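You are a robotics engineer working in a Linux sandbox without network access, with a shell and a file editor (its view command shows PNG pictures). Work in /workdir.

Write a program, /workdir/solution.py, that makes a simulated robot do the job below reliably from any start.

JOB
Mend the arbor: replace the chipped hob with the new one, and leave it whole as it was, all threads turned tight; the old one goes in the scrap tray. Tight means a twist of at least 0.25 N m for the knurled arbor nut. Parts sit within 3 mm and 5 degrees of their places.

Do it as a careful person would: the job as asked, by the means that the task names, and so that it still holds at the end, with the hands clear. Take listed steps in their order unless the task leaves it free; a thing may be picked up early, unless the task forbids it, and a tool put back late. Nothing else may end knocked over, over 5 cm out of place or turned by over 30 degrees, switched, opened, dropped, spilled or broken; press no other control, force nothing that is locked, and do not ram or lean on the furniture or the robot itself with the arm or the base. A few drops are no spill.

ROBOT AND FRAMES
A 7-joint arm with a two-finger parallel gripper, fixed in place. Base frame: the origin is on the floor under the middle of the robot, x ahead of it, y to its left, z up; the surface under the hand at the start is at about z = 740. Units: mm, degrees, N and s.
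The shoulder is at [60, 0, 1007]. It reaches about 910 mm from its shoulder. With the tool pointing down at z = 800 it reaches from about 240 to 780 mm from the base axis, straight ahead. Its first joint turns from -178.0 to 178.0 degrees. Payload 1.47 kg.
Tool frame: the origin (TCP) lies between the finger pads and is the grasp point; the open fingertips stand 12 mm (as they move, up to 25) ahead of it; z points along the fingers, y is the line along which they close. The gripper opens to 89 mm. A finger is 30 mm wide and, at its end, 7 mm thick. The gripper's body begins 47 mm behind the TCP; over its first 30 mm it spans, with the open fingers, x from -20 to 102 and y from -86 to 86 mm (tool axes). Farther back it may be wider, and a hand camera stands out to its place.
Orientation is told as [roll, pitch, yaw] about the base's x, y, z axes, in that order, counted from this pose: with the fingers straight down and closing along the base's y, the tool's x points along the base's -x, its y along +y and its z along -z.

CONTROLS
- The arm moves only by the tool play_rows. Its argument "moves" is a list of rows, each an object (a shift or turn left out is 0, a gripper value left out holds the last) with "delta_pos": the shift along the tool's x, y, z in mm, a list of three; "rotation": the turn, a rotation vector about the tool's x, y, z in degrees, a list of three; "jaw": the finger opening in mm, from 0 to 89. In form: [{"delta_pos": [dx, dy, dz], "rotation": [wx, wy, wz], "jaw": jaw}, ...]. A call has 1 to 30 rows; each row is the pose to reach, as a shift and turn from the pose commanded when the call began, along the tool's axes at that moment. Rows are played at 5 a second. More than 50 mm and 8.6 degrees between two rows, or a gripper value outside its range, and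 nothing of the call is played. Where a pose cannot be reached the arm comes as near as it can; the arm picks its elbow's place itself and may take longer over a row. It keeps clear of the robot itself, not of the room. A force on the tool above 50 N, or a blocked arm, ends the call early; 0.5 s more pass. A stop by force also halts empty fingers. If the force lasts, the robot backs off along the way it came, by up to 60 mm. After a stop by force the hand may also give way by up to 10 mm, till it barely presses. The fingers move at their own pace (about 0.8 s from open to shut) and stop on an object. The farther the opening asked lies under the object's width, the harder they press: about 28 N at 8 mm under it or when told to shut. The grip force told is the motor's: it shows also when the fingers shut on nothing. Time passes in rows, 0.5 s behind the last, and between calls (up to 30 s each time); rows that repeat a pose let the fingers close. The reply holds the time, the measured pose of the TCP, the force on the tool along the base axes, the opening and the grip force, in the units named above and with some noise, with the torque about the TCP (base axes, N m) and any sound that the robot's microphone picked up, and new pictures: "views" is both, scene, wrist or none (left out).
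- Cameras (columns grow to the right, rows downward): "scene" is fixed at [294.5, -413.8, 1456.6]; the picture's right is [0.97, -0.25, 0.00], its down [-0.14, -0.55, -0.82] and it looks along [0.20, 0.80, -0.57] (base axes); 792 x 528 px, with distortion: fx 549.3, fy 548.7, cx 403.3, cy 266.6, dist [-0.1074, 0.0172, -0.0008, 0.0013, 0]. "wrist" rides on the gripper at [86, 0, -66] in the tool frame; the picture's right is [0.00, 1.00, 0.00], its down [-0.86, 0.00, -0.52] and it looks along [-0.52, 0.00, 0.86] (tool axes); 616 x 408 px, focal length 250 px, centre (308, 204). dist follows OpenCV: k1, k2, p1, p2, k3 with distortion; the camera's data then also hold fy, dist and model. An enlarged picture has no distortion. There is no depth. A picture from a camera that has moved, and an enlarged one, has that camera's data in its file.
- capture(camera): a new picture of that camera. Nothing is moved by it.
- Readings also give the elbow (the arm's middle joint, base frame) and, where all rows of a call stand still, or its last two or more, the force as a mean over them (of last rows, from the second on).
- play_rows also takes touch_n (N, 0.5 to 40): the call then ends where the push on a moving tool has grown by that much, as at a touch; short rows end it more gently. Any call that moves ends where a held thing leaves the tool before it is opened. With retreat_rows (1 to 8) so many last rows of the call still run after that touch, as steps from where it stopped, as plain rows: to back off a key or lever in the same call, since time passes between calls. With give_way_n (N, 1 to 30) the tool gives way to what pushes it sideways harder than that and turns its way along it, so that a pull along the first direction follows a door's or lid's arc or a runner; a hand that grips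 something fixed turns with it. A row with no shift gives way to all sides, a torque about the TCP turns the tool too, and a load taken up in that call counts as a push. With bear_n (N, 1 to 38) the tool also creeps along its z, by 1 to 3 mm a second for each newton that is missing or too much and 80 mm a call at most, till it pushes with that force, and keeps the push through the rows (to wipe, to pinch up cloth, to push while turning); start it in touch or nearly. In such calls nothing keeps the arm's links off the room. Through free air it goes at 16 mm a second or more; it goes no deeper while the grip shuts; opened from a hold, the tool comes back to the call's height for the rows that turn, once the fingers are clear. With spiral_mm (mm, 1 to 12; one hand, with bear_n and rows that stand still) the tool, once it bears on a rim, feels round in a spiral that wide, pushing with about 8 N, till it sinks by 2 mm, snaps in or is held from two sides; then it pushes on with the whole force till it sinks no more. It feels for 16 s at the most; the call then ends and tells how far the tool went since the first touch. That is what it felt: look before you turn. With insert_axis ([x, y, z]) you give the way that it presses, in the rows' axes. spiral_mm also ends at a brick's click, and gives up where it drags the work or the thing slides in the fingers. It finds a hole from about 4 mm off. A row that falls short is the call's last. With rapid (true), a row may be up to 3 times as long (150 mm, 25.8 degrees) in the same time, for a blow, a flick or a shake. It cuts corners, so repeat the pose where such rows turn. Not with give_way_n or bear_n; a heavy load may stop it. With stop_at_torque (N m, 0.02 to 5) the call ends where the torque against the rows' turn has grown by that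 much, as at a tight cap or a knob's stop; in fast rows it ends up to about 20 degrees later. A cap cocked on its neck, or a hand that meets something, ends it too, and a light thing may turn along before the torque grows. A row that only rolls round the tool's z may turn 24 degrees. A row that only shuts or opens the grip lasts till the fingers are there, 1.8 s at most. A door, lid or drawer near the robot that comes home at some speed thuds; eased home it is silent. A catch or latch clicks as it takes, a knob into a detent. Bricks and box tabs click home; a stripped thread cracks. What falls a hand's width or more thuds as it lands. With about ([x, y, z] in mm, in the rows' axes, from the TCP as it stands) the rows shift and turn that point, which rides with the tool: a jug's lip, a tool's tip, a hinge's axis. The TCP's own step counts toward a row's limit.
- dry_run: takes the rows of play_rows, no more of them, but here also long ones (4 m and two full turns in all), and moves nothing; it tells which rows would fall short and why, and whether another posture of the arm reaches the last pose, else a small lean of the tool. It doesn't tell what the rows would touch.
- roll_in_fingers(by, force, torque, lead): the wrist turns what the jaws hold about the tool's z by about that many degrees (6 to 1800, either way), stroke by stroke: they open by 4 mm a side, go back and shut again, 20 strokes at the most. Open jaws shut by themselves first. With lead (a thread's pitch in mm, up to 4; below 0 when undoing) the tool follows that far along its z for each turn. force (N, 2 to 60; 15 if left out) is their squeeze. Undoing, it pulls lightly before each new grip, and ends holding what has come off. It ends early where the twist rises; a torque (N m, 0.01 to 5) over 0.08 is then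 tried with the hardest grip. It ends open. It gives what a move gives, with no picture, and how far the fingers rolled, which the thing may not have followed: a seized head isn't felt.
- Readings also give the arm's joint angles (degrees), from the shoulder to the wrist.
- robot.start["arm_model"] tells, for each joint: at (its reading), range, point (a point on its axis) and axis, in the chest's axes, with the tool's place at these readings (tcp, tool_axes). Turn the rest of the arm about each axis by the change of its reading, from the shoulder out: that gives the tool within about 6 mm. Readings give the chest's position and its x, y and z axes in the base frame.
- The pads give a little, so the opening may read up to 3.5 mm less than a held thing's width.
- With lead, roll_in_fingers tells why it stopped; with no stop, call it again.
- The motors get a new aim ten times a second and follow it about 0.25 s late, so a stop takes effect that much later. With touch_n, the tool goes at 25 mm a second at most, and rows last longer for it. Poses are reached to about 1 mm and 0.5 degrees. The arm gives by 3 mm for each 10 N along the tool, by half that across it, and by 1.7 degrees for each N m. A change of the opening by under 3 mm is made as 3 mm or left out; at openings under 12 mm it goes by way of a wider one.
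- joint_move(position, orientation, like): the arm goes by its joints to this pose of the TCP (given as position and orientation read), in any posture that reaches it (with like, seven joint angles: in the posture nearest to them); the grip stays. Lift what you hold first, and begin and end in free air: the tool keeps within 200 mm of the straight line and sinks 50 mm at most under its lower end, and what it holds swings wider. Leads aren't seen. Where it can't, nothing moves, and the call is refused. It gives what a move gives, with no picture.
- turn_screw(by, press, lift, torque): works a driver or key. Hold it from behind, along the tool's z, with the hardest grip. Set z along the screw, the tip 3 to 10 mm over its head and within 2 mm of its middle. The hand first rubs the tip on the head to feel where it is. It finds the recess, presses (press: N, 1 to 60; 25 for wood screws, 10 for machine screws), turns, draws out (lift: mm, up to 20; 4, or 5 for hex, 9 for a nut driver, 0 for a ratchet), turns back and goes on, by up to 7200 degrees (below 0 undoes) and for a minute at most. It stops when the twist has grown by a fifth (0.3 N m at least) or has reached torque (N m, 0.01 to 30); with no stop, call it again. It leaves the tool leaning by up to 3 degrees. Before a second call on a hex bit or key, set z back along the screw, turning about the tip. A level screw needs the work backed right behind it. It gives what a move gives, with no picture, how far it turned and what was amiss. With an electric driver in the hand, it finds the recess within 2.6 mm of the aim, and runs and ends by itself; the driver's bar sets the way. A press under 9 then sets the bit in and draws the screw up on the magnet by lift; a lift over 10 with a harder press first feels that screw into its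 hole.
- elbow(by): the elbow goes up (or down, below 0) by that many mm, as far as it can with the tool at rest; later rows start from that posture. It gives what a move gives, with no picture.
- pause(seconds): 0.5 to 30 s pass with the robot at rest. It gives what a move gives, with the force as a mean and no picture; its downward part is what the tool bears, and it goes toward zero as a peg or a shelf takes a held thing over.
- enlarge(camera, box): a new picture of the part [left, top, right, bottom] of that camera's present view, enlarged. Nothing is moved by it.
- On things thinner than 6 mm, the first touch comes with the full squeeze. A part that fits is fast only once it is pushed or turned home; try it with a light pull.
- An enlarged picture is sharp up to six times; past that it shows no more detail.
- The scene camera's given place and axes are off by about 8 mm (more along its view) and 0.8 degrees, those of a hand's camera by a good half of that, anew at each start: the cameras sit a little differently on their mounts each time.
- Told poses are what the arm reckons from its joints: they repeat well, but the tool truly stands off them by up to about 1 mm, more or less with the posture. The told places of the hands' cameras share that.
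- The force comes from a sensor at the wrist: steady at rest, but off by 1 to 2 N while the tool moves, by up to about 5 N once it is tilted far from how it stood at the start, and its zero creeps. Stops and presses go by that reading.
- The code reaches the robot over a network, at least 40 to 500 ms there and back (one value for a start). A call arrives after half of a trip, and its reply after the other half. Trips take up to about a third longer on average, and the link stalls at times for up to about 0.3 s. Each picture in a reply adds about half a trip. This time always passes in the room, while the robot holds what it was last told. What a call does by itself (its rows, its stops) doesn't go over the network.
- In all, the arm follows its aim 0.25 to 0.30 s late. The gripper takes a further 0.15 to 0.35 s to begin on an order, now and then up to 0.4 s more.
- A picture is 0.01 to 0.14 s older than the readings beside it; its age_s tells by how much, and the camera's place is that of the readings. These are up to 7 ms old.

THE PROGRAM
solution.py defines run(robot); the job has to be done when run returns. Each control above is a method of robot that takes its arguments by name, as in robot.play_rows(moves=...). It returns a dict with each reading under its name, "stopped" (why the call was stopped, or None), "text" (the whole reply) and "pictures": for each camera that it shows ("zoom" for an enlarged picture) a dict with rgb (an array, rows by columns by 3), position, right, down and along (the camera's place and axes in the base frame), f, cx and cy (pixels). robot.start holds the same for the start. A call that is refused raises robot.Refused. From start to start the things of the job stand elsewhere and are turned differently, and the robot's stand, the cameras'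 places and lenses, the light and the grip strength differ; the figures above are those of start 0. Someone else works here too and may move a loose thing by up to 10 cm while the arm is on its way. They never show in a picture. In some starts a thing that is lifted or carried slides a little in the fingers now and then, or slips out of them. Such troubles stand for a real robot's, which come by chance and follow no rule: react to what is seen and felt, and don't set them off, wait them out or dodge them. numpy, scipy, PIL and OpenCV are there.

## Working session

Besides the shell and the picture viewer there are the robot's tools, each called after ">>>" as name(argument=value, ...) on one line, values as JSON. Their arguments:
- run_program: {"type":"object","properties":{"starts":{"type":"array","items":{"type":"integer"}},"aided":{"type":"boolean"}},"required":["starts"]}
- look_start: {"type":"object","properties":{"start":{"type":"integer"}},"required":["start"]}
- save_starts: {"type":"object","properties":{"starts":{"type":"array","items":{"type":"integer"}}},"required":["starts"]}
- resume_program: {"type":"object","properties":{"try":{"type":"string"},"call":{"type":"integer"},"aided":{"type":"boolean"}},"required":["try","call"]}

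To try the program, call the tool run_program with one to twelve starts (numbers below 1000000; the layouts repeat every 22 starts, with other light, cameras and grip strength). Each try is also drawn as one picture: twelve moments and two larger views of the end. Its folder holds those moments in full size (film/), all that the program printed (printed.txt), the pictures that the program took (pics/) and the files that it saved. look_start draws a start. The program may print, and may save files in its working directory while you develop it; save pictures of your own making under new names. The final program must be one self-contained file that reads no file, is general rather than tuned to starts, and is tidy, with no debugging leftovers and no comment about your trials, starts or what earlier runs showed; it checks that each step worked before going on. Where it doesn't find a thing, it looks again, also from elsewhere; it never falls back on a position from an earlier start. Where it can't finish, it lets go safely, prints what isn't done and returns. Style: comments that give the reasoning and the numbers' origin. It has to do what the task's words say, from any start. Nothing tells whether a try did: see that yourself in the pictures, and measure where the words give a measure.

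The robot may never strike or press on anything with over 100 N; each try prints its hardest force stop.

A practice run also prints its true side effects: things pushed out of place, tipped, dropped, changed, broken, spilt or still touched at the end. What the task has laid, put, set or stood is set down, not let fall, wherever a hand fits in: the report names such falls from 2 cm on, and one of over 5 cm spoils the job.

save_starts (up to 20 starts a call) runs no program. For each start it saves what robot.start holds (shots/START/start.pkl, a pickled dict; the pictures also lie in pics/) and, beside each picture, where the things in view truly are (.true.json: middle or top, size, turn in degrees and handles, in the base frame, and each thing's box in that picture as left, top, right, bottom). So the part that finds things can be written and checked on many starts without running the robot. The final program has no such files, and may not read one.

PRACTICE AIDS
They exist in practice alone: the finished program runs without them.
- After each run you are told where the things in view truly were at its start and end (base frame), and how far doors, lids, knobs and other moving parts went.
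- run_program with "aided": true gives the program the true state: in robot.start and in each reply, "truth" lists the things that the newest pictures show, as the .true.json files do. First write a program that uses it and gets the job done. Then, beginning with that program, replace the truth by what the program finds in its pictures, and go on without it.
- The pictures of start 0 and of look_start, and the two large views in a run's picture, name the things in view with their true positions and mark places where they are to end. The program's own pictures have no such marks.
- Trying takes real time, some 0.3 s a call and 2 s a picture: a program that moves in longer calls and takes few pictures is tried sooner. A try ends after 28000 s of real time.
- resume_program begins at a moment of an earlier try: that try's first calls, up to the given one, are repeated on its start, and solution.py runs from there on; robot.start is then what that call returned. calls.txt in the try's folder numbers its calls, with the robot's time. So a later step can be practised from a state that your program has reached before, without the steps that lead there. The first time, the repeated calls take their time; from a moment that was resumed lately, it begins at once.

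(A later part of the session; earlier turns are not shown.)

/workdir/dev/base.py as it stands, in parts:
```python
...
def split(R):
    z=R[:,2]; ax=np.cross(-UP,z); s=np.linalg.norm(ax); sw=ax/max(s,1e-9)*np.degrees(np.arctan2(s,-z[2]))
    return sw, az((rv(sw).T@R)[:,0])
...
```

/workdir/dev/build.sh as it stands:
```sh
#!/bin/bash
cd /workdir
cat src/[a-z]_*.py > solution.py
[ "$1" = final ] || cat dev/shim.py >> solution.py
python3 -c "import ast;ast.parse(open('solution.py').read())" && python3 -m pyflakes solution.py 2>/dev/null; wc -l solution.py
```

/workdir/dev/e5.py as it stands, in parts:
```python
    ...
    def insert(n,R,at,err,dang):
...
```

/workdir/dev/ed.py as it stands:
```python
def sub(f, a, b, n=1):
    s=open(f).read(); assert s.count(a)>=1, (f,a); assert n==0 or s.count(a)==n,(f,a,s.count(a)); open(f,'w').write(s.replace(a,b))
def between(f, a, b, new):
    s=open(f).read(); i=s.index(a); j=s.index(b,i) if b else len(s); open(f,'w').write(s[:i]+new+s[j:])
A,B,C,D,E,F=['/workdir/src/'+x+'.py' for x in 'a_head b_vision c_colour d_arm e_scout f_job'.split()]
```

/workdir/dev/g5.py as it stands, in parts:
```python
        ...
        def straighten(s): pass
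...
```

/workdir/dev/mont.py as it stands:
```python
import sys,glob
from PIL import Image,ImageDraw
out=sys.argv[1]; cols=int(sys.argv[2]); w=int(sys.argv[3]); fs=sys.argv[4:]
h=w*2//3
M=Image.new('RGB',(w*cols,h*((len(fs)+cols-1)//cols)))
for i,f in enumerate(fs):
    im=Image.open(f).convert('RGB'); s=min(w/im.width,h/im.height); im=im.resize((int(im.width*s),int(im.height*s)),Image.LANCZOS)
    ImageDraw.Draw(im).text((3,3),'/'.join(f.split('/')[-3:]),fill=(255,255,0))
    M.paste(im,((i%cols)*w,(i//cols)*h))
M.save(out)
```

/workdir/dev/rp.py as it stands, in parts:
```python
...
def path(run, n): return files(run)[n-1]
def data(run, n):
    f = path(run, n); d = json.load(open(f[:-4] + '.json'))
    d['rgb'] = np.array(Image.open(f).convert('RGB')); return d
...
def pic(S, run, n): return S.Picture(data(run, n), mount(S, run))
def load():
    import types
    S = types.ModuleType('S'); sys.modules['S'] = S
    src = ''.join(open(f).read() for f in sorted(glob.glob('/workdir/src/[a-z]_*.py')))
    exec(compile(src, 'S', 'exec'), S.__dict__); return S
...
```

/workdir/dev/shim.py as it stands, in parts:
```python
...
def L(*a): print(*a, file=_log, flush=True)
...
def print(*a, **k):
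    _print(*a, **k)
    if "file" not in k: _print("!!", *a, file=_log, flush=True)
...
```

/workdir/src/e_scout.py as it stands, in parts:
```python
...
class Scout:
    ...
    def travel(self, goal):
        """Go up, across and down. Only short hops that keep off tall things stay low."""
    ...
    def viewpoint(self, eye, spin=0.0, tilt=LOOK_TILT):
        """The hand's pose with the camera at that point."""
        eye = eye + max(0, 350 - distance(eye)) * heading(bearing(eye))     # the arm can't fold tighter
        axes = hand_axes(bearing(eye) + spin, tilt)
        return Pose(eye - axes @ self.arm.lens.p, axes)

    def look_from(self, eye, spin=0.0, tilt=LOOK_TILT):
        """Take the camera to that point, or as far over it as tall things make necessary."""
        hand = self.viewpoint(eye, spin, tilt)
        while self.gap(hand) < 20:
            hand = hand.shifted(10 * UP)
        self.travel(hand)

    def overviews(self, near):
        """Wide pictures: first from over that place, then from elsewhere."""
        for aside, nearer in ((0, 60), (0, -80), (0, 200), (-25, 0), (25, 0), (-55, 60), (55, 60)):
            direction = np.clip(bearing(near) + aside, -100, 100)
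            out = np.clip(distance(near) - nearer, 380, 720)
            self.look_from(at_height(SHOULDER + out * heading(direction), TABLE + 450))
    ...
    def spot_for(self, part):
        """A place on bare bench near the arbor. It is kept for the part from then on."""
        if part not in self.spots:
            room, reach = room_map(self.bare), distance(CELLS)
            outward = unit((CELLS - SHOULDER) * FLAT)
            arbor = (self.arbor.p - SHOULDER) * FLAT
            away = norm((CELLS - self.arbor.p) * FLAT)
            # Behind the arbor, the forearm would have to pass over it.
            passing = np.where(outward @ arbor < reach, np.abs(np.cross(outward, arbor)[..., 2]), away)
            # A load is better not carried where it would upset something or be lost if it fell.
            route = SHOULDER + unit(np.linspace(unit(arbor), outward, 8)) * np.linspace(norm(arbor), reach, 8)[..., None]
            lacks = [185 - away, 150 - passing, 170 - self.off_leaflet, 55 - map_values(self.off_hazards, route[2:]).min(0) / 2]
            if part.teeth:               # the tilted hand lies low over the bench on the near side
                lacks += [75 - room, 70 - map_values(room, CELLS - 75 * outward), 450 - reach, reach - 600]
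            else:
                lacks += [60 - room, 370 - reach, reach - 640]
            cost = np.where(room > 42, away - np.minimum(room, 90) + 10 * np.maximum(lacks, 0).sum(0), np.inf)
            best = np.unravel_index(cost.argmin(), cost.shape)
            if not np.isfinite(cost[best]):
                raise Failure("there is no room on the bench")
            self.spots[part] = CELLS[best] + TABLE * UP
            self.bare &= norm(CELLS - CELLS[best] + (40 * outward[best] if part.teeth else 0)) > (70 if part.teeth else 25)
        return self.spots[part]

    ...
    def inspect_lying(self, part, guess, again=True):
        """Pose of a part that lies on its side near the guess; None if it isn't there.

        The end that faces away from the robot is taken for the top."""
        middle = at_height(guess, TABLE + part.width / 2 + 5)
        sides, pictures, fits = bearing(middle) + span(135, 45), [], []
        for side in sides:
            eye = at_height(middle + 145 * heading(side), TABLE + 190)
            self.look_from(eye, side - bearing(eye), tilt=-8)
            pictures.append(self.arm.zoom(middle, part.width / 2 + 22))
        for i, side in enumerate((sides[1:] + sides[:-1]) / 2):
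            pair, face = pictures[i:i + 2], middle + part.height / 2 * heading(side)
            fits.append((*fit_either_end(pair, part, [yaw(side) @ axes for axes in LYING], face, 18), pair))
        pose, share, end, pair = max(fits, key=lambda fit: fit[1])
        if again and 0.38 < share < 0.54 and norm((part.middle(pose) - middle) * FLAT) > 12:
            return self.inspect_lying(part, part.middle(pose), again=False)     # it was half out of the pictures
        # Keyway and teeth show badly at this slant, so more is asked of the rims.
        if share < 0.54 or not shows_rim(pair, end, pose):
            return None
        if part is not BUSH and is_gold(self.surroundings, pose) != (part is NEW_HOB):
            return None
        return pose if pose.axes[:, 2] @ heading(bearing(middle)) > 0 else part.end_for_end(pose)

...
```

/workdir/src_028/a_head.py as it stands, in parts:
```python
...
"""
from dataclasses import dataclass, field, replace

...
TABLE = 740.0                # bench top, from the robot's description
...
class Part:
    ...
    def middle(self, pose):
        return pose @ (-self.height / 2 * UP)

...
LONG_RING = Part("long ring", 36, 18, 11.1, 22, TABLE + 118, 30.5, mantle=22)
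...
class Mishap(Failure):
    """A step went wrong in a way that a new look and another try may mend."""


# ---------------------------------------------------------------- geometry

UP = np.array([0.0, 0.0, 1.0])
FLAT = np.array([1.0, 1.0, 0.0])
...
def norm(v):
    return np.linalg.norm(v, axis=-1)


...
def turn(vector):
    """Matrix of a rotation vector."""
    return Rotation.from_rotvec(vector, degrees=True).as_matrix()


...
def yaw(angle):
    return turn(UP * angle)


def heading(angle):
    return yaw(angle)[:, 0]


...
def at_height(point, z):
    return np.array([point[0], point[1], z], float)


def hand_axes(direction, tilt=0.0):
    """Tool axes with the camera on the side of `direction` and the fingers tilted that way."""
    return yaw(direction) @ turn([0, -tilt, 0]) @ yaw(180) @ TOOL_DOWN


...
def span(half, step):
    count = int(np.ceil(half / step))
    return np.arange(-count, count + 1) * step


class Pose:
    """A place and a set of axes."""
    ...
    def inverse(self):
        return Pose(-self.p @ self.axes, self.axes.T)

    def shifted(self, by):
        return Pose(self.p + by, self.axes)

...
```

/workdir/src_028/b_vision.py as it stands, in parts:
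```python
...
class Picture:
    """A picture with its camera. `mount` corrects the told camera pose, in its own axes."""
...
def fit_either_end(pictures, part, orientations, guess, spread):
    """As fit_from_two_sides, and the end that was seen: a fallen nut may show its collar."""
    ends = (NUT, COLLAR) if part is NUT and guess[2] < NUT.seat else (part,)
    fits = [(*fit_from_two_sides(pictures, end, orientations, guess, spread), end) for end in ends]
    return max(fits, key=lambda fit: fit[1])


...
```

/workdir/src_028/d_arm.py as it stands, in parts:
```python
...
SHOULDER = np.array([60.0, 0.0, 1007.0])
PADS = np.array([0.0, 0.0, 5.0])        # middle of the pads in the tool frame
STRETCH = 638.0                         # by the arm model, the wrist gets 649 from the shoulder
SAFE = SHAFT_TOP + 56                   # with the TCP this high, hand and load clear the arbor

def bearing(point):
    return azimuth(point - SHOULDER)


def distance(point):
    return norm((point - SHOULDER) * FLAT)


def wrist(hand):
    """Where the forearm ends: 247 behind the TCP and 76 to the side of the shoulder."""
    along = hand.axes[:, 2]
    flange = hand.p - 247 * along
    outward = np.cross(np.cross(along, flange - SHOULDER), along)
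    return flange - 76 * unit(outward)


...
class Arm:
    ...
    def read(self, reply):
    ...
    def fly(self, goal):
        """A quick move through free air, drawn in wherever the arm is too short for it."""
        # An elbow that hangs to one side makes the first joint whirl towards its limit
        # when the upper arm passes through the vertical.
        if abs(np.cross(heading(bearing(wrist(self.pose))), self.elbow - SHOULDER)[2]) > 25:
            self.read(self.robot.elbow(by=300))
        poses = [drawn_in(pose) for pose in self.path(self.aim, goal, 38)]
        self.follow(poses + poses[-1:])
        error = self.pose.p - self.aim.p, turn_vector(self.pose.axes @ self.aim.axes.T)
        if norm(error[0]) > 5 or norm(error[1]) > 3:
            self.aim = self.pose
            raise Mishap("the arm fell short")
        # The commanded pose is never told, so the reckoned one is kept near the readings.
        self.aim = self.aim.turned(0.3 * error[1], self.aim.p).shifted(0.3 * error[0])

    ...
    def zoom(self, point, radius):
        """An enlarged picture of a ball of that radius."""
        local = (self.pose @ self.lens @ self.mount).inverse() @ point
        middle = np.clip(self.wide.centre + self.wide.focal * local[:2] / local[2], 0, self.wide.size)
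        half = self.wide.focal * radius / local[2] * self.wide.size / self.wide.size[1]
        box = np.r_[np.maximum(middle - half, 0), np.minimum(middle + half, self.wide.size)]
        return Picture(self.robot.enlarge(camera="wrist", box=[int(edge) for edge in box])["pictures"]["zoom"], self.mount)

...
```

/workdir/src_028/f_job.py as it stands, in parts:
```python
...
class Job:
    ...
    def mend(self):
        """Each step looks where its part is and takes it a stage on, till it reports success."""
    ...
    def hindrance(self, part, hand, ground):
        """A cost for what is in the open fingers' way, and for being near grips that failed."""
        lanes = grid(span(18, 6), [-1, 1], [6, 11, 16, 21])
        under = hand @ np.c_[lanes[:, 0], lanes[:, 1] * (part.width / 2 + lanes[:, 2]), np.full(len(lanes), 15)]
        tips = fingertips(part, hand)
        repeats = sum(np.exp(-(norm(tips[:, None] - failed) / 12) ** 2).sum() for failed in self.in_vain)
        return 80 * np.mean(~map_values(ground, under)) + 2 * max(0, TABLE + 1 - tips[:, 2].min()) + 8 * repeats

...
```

```bash
cd /workdir; python3 dev/mont.py /tmp/m.png 2 616 $(python3 dev/rp.py 029_start135:72 029_start135:74 029_start135:76 029_start135:78); sed -n 340,344p runs/029_start135/calls.txt | cut -c1-400; f=runs/029_start135/log.txt; n=$(grep -n "sticks on its way" $f | head -1 | cut -d: -f1); sed -n "$((n-38)),$((n+8))p" $f | grep -v "    refine" | cut -c1-150
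```

```text
340 523.1 s play_rows
341 524.2 s play_rows
342 527.1 s play_rows
343 528.0 s play_rows
344 530.3 s play_rows
* grip long ring [array([ 13.8, 551.6, 775.5,   0. ,   0. , -77.9]), array([ 33.1, 499.6, 979.5,   0. ,  -0. , -75.9])] 3.7
  .352 set_jaws<reach<pick  p[535.2 135.1 844.4] F[ 0.4 -0.1  1. ] T[0.01, 0.08, 0.01] 57.6 j[20, 6, -4, 140, 1, 13, 0] t538 
  .353 fly<travel<reach  p[595.3 132.1 844.7] F[ 0.6 -0.1  0.6] T[0.01, 0.07, 0.0] 57.6 j[23, 23, -10, 107, 5, 49, 73] t542 
  .354 fly<travel<reach  p[595.9 131.6 829.9] F[ 0.8 -0.1  0.8] T[0.01, 0.11, 0.0] 57.6 j[23, 25, -10, 107, 6, 47, 73] t543 
  .355 move<settle<reach  p[595.8 131.8 829.8] F[0.6 0.1 0.6] T[-0.01, 0.08, 0.0] 57.6 j[23, 25, -10, 107, 5, 47, 74] t544 
  .356 feel<reach<pick touch=3 p[595.7 131.6 775.6] F[0.5 0.2 0.8] T[-0.03, 0.07, 0.0] 57.6 j[22, 30, -9, 108, 7, 40, 73] t547 
  .357 move<settle<reach  p[595.8 131.6 775.8] F[0.5 0.1 0.8] T[-0.02, 0.09, 0.0] 57.6 j[22, 30, -9, 109, 7, 40, 73] t548 
  .358 set_jaws<close_on<grasp  p[595.7 131.6 775.7] F[0.5 0.1 0.8] T[0.02, 0.02, 0.01] 35.2 j[22, 30, -9, 109, 7, 40, 73] t549 
  .359 fly<lift<pick  p[595.6 131.6 850.3] F[ 0.7  0.  -0.5] T[-0.01, 0.09, 0.0] 35.2 j[23, 23, -10, 106, 5, 50, 74] t551 
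  .360 fly<travel<look_from  p[595.3 131.6 992.9] F[ 0.3  0.2 -0.5] T[-0.04, 0.04, 0.0] 35.2 j[23, 15, -11, 94, 2, 71, 75] t552 
  .361 fly<travel<look_from  p[405.  225.5 989.8] F[0.4 0.1 0. ] T[-0.06, 0.1, 0.01] 35.2 j[37, -25, -3, 144, -2, 41, 1] t556 
  .362 enlarge pic79
    find_notch [478.4 272.8 936. ] lean0.0 yaw-147.0 0.75
* arbor [478.4 272.8 936. ] -147.0 []
  .363 fly<travel<put_on  p[479.2 272.3 991.5] F[ 0.7 -0.3 -0.2] T[0.04, 0.1, 0.0] 35.2 j[29, 4, 4, 107, 0, 67, 76] t560 
  .364 enlarge pic80
    find_notch [479.2 272.5 977.9] lean0.0 yaw-147.8 0.65
* load long ring shift [ 0.  -0.1 -0.1] turn [-0.   0.   0.4] truth None
  .365 move<settle<put_on  p[478.1 272.7 979.1] F[ 0.2 -0.1  0.4] T[0.02, 0.02, 0.0] 35.2 j[29, 5, 4, 109, 0, 65, 76] t562 
  .366 feel<slide<put_on touch=5 p[478.7 272.8 897.2] F[-0.1 -0.3  0.9] T[0.01, 0.02, 0.01] 35.2 j[29, 10, 4, 116, -1, 53, 76] t566 @ 18: touch
  .367 feel<slide<put_on touch=5 p[478.7 272.9 897.2] F[ 0.1 -0.2  1.2] T[0.0, 0.06, 0.0] 35.2 j[29, 10, 4, 116, -1, 53, 76] t567 @ 2: touch
* wriggle long ring -1 861.6
  .368 move<ease<wriggle  p[478.7 272.9 897.2] F[ 0.  -0.2  0.9] T[0.01, 0.02, 0.0] 35.2 j[29, 10, 4, 116, -1, 53, 76] t568 
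  .369 move<wriggle<slide  p[478.9 272.9 897.1] F[-4.7 -3.5 13. ] T[-0.04, 0.19, 0.02] 35.2 j[29, 10, 4, 116, -1, 53, 76] t570 
  .370 move<wriggle<slide  p[478.9 272.6 896.9] F[-4.9 -3.5 13.1] T[-0.2, 0.24, 0.07] 35.2 j[28, 9, 4, 117, 0, 52, 76] t571 
  .371 move<wriggle<slide  p[479.2 272.8 896.6] F[-4.4 -3.4 11.8] T[0.0, 0.13, 0.0] 35.2 j[28, 10, 4, 116, 0, 53, 76] t572 
  .372 move<wriggle<slide  p[478.9 273.1 896.5] F[-4.7 -2.9 11.4] T[0.01, 0.12, 0.02] 35.2 j[29, 10, 4, 116, -2, 53, 77] t573 
  .373 move<wriggle<slide  p[478.7 272.9 896.3] F[-4.2 -3.  11.2] T[-0.17, 0.31, 0.02] 35.2 j[29, 9, 4, 117, -1, 52, 77] t574 
  .374 move<wriggle<slide  p[478.9 273.  895.9] F[-4.5 -2.8 11. ] T[-0.13, 0.19, -0.11] 35.2 j[28, 10, 4, 117, -1, 52, 75] t575 
  .375 move<wriggle<slide  p[479.1 272.8 895.7] F[-3.3 -2.7 10.1] T[-0.08, 0.17, 0.15] 35.2 j[29, 10, 4, 116, -1, 52, 78] t576 
  .376 move<wriggle<slide  p[479.  272.8 897.1] F[ 0.6 -0.2 -0.1] T[0.02, 0.08, 0.0] 35.2 j[29, 10, 4, 116, -1, 53, 76] t578 
* wriggle done False 861.5
* slid long ring 858.0 861.5
!! long ring: it sticks on its way down the shaft; looking again
== free_hand long ring call 376
  .377 set_jaws<release<let_go  p[479.1 272.9 897.4] F[0.6 0.  0.6] T[-0.02, 0.09, 0.0] 55.9 j[29, 10, 4, 116, -1, 53, 76] t579 
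  .378 let_go<free_hand<mend  p[478.5 272.7 971.4] F[0.6 0.3 0.7] T[-0.05, 0.09, 0.0] 55.9 j[28, 5, 4, 109, 0, 64, 76] t581 
  .379 straighten<free_hand<mend  p[ 478.9  272.9 1079.4] F[0.7 0.2 0.3] T[-0.03, 0.1, 0.0] 55.9 j[28, 4, 5, 93, 0, 82, 76] t582 
  .380 joint_movestraighten<free_hand<mend  p[ 462.7  262.3 1080.2] F[0.6 0.2 0.8] T[-0.04, 0.08, 0.0] 55.9 j[26, 0, 6, 97, 0, 81, 0] t584 
== refit long ring call 380
  .381 fly<travel<look_from  p[404.3 224.6 989.5] F[0.2 0.1 1. ] T[-0.05, 0.08, 0.01] 55.9 j[32, -26, 1, 144, 0, 41, 0] t586 
  .382 enlarge pic81
```

View /tmp/m.png

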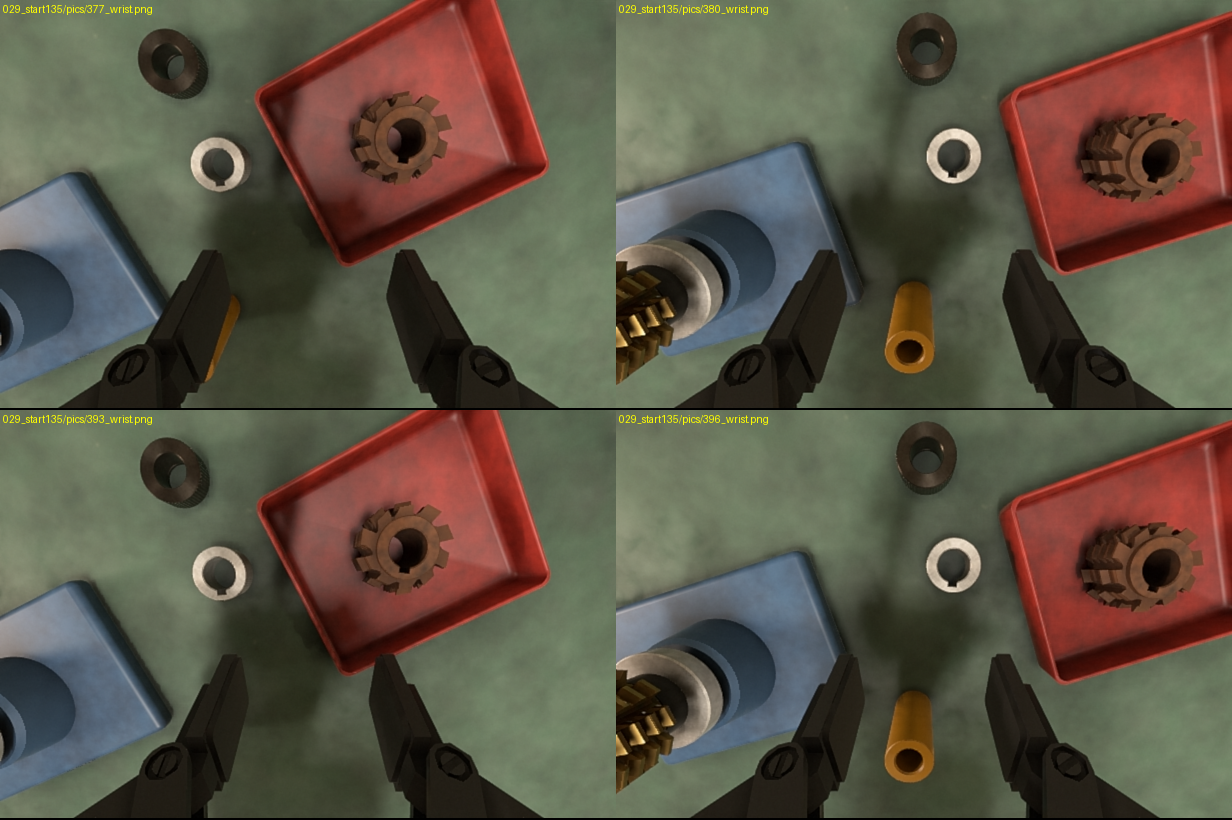

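```bash
cd /workdir; python3 dev/mont.py /tmp/m.png 3 500 $(python3 dev/rp.py 029_start134:118 029_start134:127 029_start134:128 029_start134:129 029_start134:131 029_start134:132 029_start134:133 029_start134:134 029_start134:135 029_start134:136 029_start134:137 029_start134:138);  f=runs/029_start134/log.txt; sed -n '/ \.480 /,/ \.496 /p' $f | grep -v "^    " | cut -c1-150
```

```text
  .480 capture pic131
* inspect long ring [ 648. -416.  768.] truth None
  .481 fly<travel<look_from  p[ 597.4 -424.5  877.1] F[ 0.  -0.1  0. ] T[-0.01, -0.02, -0.01] 55.6 j[-27, 45, -20, 69, 23, 63, 119] t718 
  .482 enlarge pic132
  .483 elbowfly<travel<look_from  p[ 597.4 -424.8  876.9] F[-0.2 -0.1 -0.1] T[0.0, -0.05, -0.01] 55.6 j[-37, 44, -4, 69, 10, 61, 125] t719 
  .484 fly<travel<look_from  p[ 597.6 -424.4  991.4] F[-0.2  0.1  0.2] T[-0.04, -0.05, -0.01] 55.6 j[-37, 42, -6, 53, 10, 79, 127] t721 
  .485 fly<travel<look_from  p[ 545.4 -397.6 1076.9] F[-0.2  0.2  0.1] T[-0.06, -0.05, -0.02] 55.6 j[-42, 39, 0, 43, 7, 98, 84] t723 
  .486 enlarge pic133
  .487 fly<travel<look_from  p[ 550.2 -382.6 1037. ] F[-0.2  0.3  0.1] T[-0.07, -0.03, -0.02] 55.6 j[-42, 41, 5, 44, 1, 99, 42] t725 
  .488 enlarge pic134
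  .489 fly<travel<look_from  p[ 542.  -340.9 1076.6] F[ 0.1 -0.1  0.2] T[-0.01, -0.01, -0.01] 55.6 j[-40, 38, 11, 44, -6, 106, 2] t728 
  .490 enlarge pic135
  .491 fly<travel<look_from  p[ 584.2 -334.6 1036.2] F[ 0.1  0.  -0.1] T[-0.02, 0.0, -0.01] 55.6 j[-39, 43, 19, 43, -18, 101, -35] t730 
  .492 enlarge pic136
  .493 fly<travel<look_from  p[ 658.6 -363.3  876.8] F[-0.2  0.1 -0.1] T[-0.05, -0.04, -0.01] 55.6 j[-37, 59, 21, 43, -27, 81, -75] t732 
  .494 enlarge pic137
  .495 fly<travel<look_from  p[ 638.7 -366.3  877. ] F[ 0.3  0.  -0.1] T[-0.03, 0.03, -0.02] 55.6 j[-50, 48, 32, 67, -33, 66, -115] t734 
  .496 enlarge pic138
```

View /tmp/m.png

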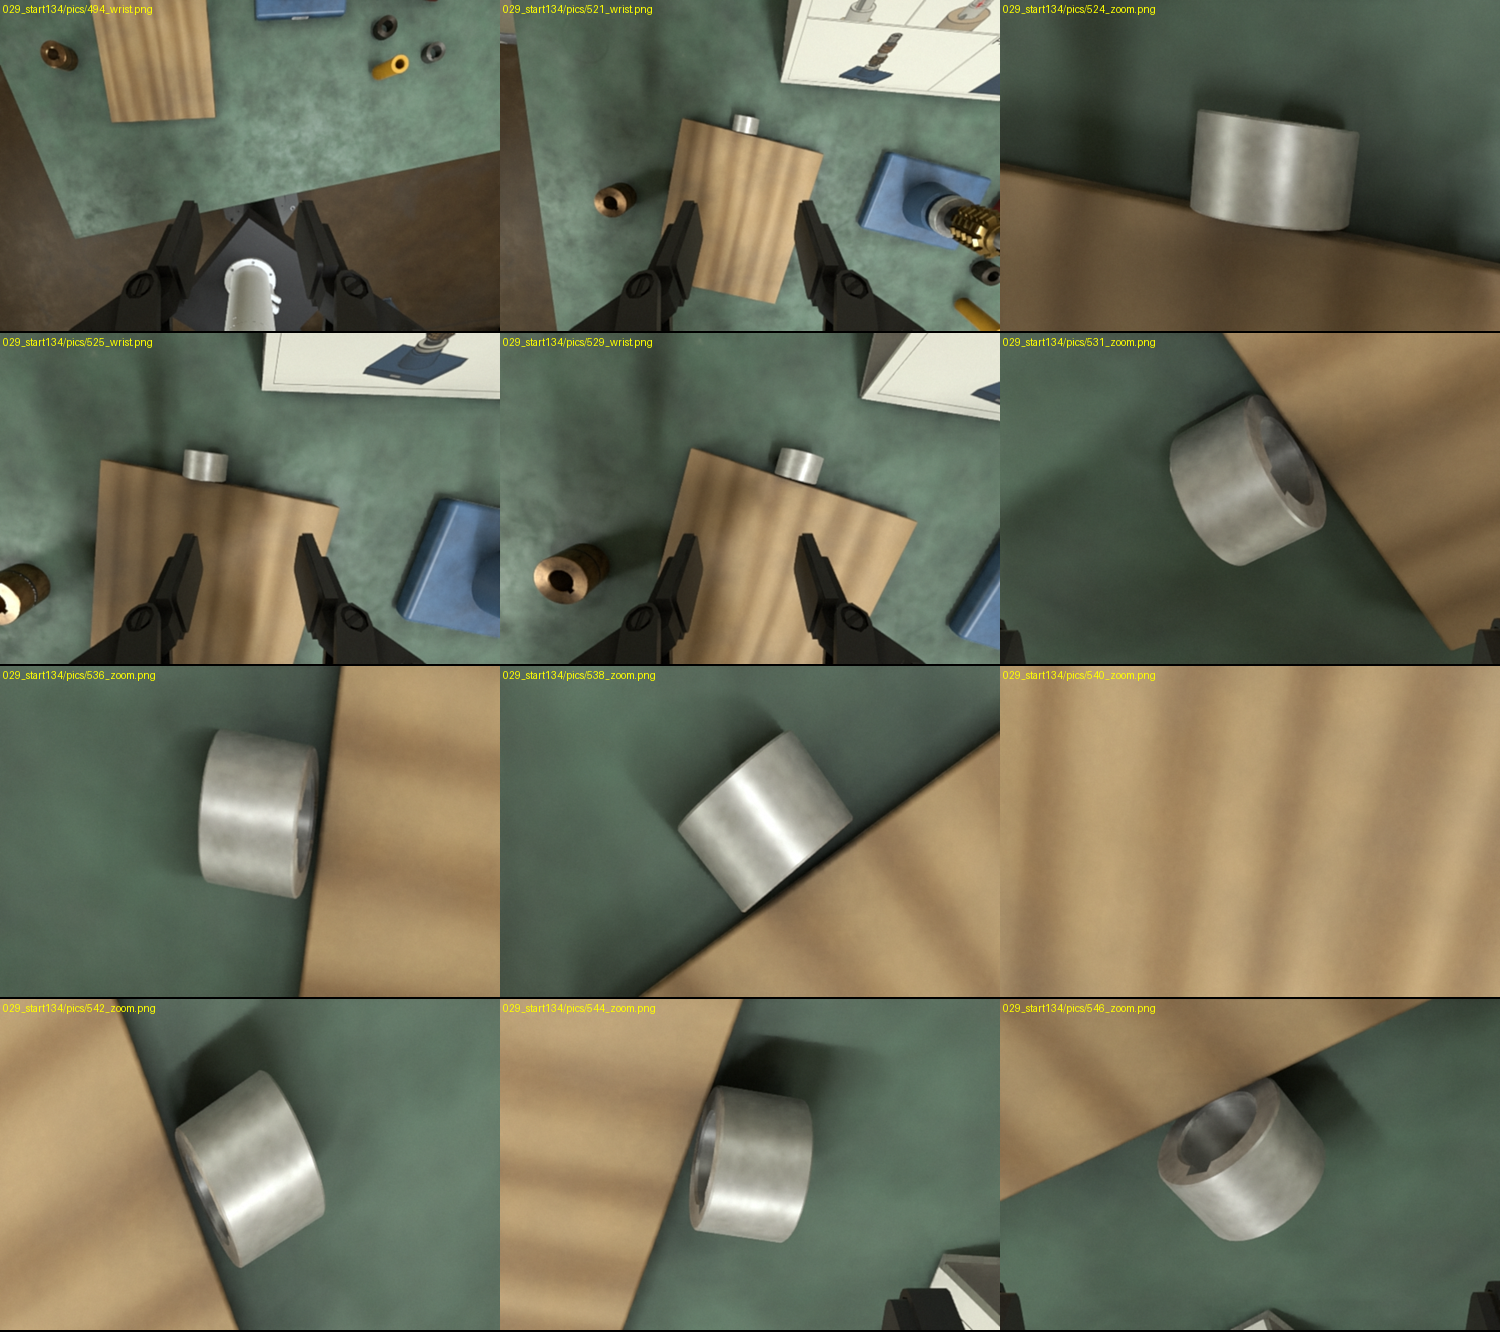

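```bash
cd /workdir; cat > /tmp/f.py <<'E'
import sys,glob,re,pickle; sys.path.insert(0,'dev')
import rp, numpy as np
S=rp.load(); np.set_printoptions(precision=1,suppress=True,linewidth=200)
st=pickle.load(open(sorted(glob.glob('shots/*/start.pkl'))[0],'rb'))
m=st['arm_model']; print(m if not isinstance(m,dict) else {k:v for k,v in m.items()})
rows=[]
for f in sorted(glob.glob('runs/02[89]*/log.txt')):
    run=f.split('/')[1]; L=open(f).read().split('\n')
    for i,l in enumerate(L):
        if ('capture' in l) and 'j[' in L[i-1]:
            j=eval(re.search(r'j(\[[^\]]*\])',L[i-1])[1])
            if j[3]>160:
                d=rp.data(run,int(l.split('pic')[-1])); told=S.Picture(d).told
                lens=S.Pose([86,0,-66],np.array([[0,1,0],[-.857,0,-.515],[-.515,0,.857]]).T)
                hand=told@lens.inverse()
                rows.append((j[3],round(S.norm(S.wrist(hand)-S.SHOULDER)),round(S.distance(told.p)),round(hand.p[2]),j[5]))
print(sorted(set(rows))[::3])
E
python3 /tmp/f.py; cat dev/g5.py
```

```text
{'at': [49.89, -5.03, 1.24, 82.11, 0.07, 103.0, -128.9], 'range': [[-175.0, 175.0], [-116.0, 118.0], [-175.0, 175.0], [-3.0, 181.0], [-175.0, 175.0], [-95.0, 178.0], [-175.0, 175.0]], 'point': [[60.0, 0.0, 0.0], [60.0, 0.0, 0.0], [43.4, -19.7, 291.9], [76.3, 21.1, 296.5], [274.6, 267.7, 448.6], [274.6, 267.7, 448.6], [322.3, 326.7, 351.5]], 'axis': [[0.0, 0.0, 1.0], [-0.7648, 0.6442, 0.0], [-0.0565, -0.0671, 0.9961], [-0.7786, 0.6275, -0.0019], [0.6113, 0.7591, 0.2237], [-0.7788, 0.6273, -0.0007], [-0.0002, -0.0015, -1.0]], 'slides': [False, False, False, False, False, False, False], 'tcp': [322.3, 326.5, 201.7], 'tool_axes': [[-1.0, -0.0007, 0.0002], [-0.0007, 1.0, -0.0015], [-0.0002, -0.0015, -1.0]]}
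[(161, 234, 437, 869, 17), (161, 237, 440, 869, 17), (163, 223, 426, 869, 18), (163, 225, 428, 868, 17), (164, 217, 420, 869, 18), (164, 220, 423, 869, 17), (164, 223, 425, 869, 17), (166, 209, 411, 869, 19), (167, 205, 408, 868, 19), (170, 164, 362, 868, 47), (171, 186, 387, 869, 20), (174, 169, 368, 869, 23), (176, 153, 350, 869, 28), (177, 152, 349, 869, 27), (177, 152, 350, 869, 26), (177, 153, 350, 869, 26)]
import sys,glob,re,pickle,os; sys.path.insert(0,'/workdir/dev')
import rp, numpy as np, cv2, json
from PIL import Image
S=rp.load(); np.set_printoptions(precision=0,suppress=True)
runs={}
for d in sorted(glob.glob('/workdir/runs/0[12][0789]_*')):
    r=d.split('/')[-1]
    if r>'017' and glob.glob(d+'/pics/*.png'): runs[int(r.split('start')[1])%22]=r
ims=[]
for lay,run in sorted(runs.items()):
    L=open(f'/workdir/runs/{run}/log.txt').read().split('== remove nut')[0]
    Ks=[int(k) for k in re.findall(r'capture pic(\d+)',L)]
    l=[x for x in L.split('\n') if x.startswith('* calibrate True')][0]; arb=np.array([float(x) for x in re.findall(r'\[([^\]]*)\]',l)[2].split()])
    f=f'/workdir/runs/{run}/pics/000_wrist'; d=json.load(open(f+'.json')); d['rgb']=np.array(Image.open(f+'.png').convert('RGB'))
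    pics=[rp.pic(S,run,k) for k in Ks]
    class A:
        wide=S.Picture(d)
        class robot: start={'pictures':{'wrist':d,'scene':d}}
        def straighten(s): pass
        def capture(s): return rest.pop(0)
    rest=pics[-2:]
    sc=S.Scout(A()); sc.overviews=lambda near: iter(pics[:-2]); sc.look_from=lambda *a,**k:None
    def cal(p): sc.arbor=S.Pose(arb); return True
    sc.calibrate=cal
    sf=sc.spot_for; sc.spot_for=lambda p:None; sc.survey(); sc.spot_for=sf
    im=np.zeros(sc.bare.shape+(3,),np.uint8); im[sc.bare]=(40,110,40); im[(sc.off_hazards==0)&S.hull(sc.bare)]=(255,160,0)
    ix=lambda p:tuple(int(v) for v in ((p-S.CELLS[0,0])[:2]/S.CELL)[::-1])
    edge=S.room_map(S.hull(sc.bare)); out=[]
    for part,ch in ((S.NEW_HOB,'H'),(S.NUT,'N'),(S.MEDIUM_RING,'M'),(S.BUSH,'B'),(S.LONG_RING,'L')):
        p=sf(part); rt=np.array([S.SHOULDER+d*S.heading(b) for b,d in np.linspace([S.bearing(arb),S.distance(arb)],[S.bearing(p),S.distance(p)],14)]); cv2.polylines(im,[np.array([ix(q) for q in rt])],False,(120,120,255)); cv2.circle(im,ix(p),5,(255,255,255)); cv2.putText(im,ch,ix(p),0,.4,(255,255,0))
        out.append([min(S.map_values(sc.off_hazards,rt)),S.map_values(edge,p),S.norm((p-arb)*S.FLAT)])
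    print(lay,run,*np.array(out).T)
    c=ix(arb); im=np.pad(im,((150,150),(150,150),(0,0)))[c[1]+150-110:c[1]+150+60,c[0]+150-125:c[0]+150+125].copy()
    cv2.putText(im,str(lay),(2,12),0,.5,(255,255,255)); ims.append(im)
while len(ims)%6: ims.append(0*ims[0])
cv2.imwrite('/tmp/g1.png',np.vstack([np.hstack(ims[i:i+6]) for i in range(0,len(ims),6)])[...,::-1])
```

```bash
cd /workdir; cp -r src src_029; cd dev; python3 - <<'E'
from ed import *
sub(A,'''    """A step went wrong in a way that a new look and another try may mend."""
''','''    """A step went wrong in a way that a new look and another try may mend."""


class FellShort(Mishap):
    """The arm did not get to where it was sent."""
''')
sub(D,'''STRETCH = 638.0                         # by the arm model, the wrist gets 649 from the shoulder
''','''FOLD, STRETCH = 170.0, 638.0            # by the arm model, the wrist gets 140 to 649 from the shoulder
''')
sub(D,'raise Mishap("the arm fell short")','raise FellShort("the arm fell short")')
sub(E,'''        """The hand's pose with the camera at that point."""
        eye = eye + max(0, 350 - distance(eye)) * heading(bearing(eye))     # the arm can't fold tighter
        axes = hand_axes(bearing(eye) + spin, tilt)
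        return Pose(eye - axes @ self.arm.lens.p, axes)
''','''        """The hand's pose with the camera at that point, or farther out if the arm can't fold so tight."""
        outward, axes = heading(bearing(eye)), hand_axes(bearing(eye) + spin, tilt)
        hand = Pose(eye + max(0, 350 - distance(eye)) * outward - axes @ self.arm.lens.p, axes)
        while norm(wrist(hand) - SHOULDER) < FOLD:
            hand = hand.shifted(5 * outward)
        return hand
''')
sub(E,'''            hand = hand.shifted(10 * UP)
        self.travel(hand)
''','''            hand = hand.shifted(10 * UP)
        try:
            self.travel(hand)
        except FellShort:
            self.arm.straighten()
            with suppress(FellShort):    # a picture from where the arm gets to is still of use
                self.travel(hand)
''')
sub(A,'from dataclasses import','from contextlib import suppress\nfrom dataclasses import')
sub(E,'''        sides, pictures, fits = bearing(middle) + span(135, 45), [], []
        for side in sides:
            eye = at_height(middle + 145 * heading(side), TABLE + 190)
            self.look_from(eye, side - bearing(eye), tilt=-8)
            pictures.append(self.arm.zoom(middle, part.width / 2 + 22))
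        for i, side in enumerate((sides[1:] + sides[:-1]) / 2):
            pair, face = pictures[i:i + 2], middle + part.height / 2 * heading(side)
''','''        sides, pictures, fits = bearing(middle) + np.arange(-180, 180, 45), [], []
        for side in sides:
            eye = at_height(middle + 145 * heading(side), TABLE + 190)
            if side == sides[0]:         # the last joint can't spin that far: look ahead, not back
                self.look_from(eye + 15 * UP, tilt=48)
            else:
                self.look_from(eye, side - bearing(eye), tilt=-8)
            pictures.append(self.arm.zoom(middle, part.width / 2 + 22))
        for i, side in enumerate(sides - 22.5):
            pair, face = [pictures[i - 1], pictures[i]], middle + part.height / 2 * heading(side)
''')
sub(E,'''                lacks += [60 - room, 370 - reach, reach - 640]
''','''                lacks += [62 - room, 4 * (54 - room), 370 - reach, reach - 640]     # open fingers need 45
''')
sub(F,'[6, 11, 16, 21])','[6, 11, 16, 21, 27])')
E
cd ..; python3 - <<'E'
import sys; sys.path.insert(0,'dev')
import rp, numpy as np, pickle, glob
S=rp.load(); np.set_printoptions(precision=1,suppress=True)
m=pickle.load(open(sorted(glob.glob('shots/*/start.pkl'))[0],'rb'))['arm_model']
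P=np.array(m['point'])
for j4 in (172,177,181):
    w=P[3]+S.turn(np.array(m['axis'][3])*(j4-m['at'][3]))@(P[4]-P[3]); print(j4,S.norm(w-P[0]))
pair=[rp.pic(S,'029_start134',k) for k in (138,132)]
mid=np.array([648,-416,763.]); side=S.bearing(mid)+180
r=S.fit_either_end(pair,S.LONG_RING,[S.yaw(side)@a for a in S.LYING],mid+11*S.heading(side),18); print(S.LONG_RING.middle(r[0]),r[0].lean,r[1])
E
sed -i 's/out.append(\[min(S.map_values(sc.off_hazards,rt)),S.map_values(edge,p),/out.append([min(S.map_values(sc.off_hazards,rt)),S.map_values(room,p),/; s/        p=sf(part); rt=/        room=S.room_map(sc.bare); p=sf(part); rt=/' dev/g5.py; python3 dev/g5.py
```

```text
172 180.44268230950524
177 154.53257172658266
181 134.03105350753822
[ 645.4 -417.5  758.5] 90.02055057527345 0.6982543640897756
0 029_start132 [117. 177. 177. 177. 113.] [116.  74.  64.  63.  63.] [185. 185. 265. 304. 325.]
1 029_start133 [109. 188. 188. 188. 188.] [104.  64.  62.  66.  69.] [170. 252. 311. 379. 436.]
2 029_start134 [ 82.  62.  68. 138. 126.] [84. 61. 86. 67. 65.] [186. 186. 297. 489. 515.]
3 029_start135 [124. 110. 113.  38.  74.] [97. 62. 61. 65. 54.] [185. 206. 277. 184. 173.]
4 029_start136 [127. 174. 176. 194. 188.] [91. 63. 64. 54. 62.] [185. 278. 333. 176. 391.]
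5 029_start137 [140. 112. 140. 140. 140.] [105.  90.  64.  64.  64.] [185. 186. 253. 313. 338.]
6 029_start138 [187. 110. 174.  76. 110.] [90. 62. 65. 64. 59.] [185. 336. 380. 252. 386.]
7 029_start139 [139. 139.  80. 110. 139.] [92. 63. 89. 64. 65.] [185. 269. 187. 335. 354.]
8 029_start140 [148. 148. 110. 148. 132.] [90. 64. 61. 66. 64.] [185. 255. 315. 335. 416.]
9 028_start119 [126. 126. 110. 126.  68.] [ 90.  65.  63.  64. 100.] [185. 271. 325. 358. 185.]
10 028_start120 [159. 112. 159. 107. 159.] [90. 84. 64. 62. 64.] [186. 185. 253. 307. 332.]
11 028_start121 [176. 176. 109. 176.  78.] [90. 65. 62. 65. 63.] [189. 269. 325. 342. 185.]
12 027_start2102 [161. 162. 112. 162. 112.] [102.  66.  62.  64.  62.] [185. 227. 293. 303. 358.]
13 028_start123 [166. 166. 166. 166. 122.] [76. 60. 62. 64. 64.] [330. 184. 410. 441. 450.]
14 020_start102 [143. 101. 148.  84. 148.] [95. 98. 63. 61. 65.] [188. 186. 266. 186. 352.]
15 028_start125 [142. 104. 115. 142. 112.] [80. 74. 62. 65. 63.] [265. 186. 174. 347. 389.]
16 027_start2018 [157. 195. 177. 171. 195.] [92. 65. 65. 64. 65.] [185. 291. 362. 434. 437.]
17 027_start105 [166. 125. 174.  93.  71.] [96. 64. 64. 64. 62.] [185. 320. 340. 276. 190.]
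18 027_start2086 [169. 169. 168. 104. 152.] [78. 65. 62. 63. 62.] [185. 266. 341. 317. 420.]
19 027_start2043 [162. 196. 148. 136. 184.] [111.  61.  65.  66.  63.] [185. 186. 330. 386. 395.]
20 029_start130 [120. 157. 157. 146. 157.] [117.  84.  63.  66.  62.] [185. 185. 260. 326. 341.]
21 029_start131 [152.  91. 152. 152. 114.] [90. 87. 64. 65. 62.] [188. 186. 273. 357. 168.]
```

```bash
cd /workdir; sed -i 's/the wrist gets 140 to 649/the wrist gets 134 to 649/' src/d_arm.py; dev/build.sh; df -h /workdir | tail -1; du -sh runs
```

```text
1761 solution.py
/dev/vda        252G  8.8G   73G  11% /
4.7G	runs
```

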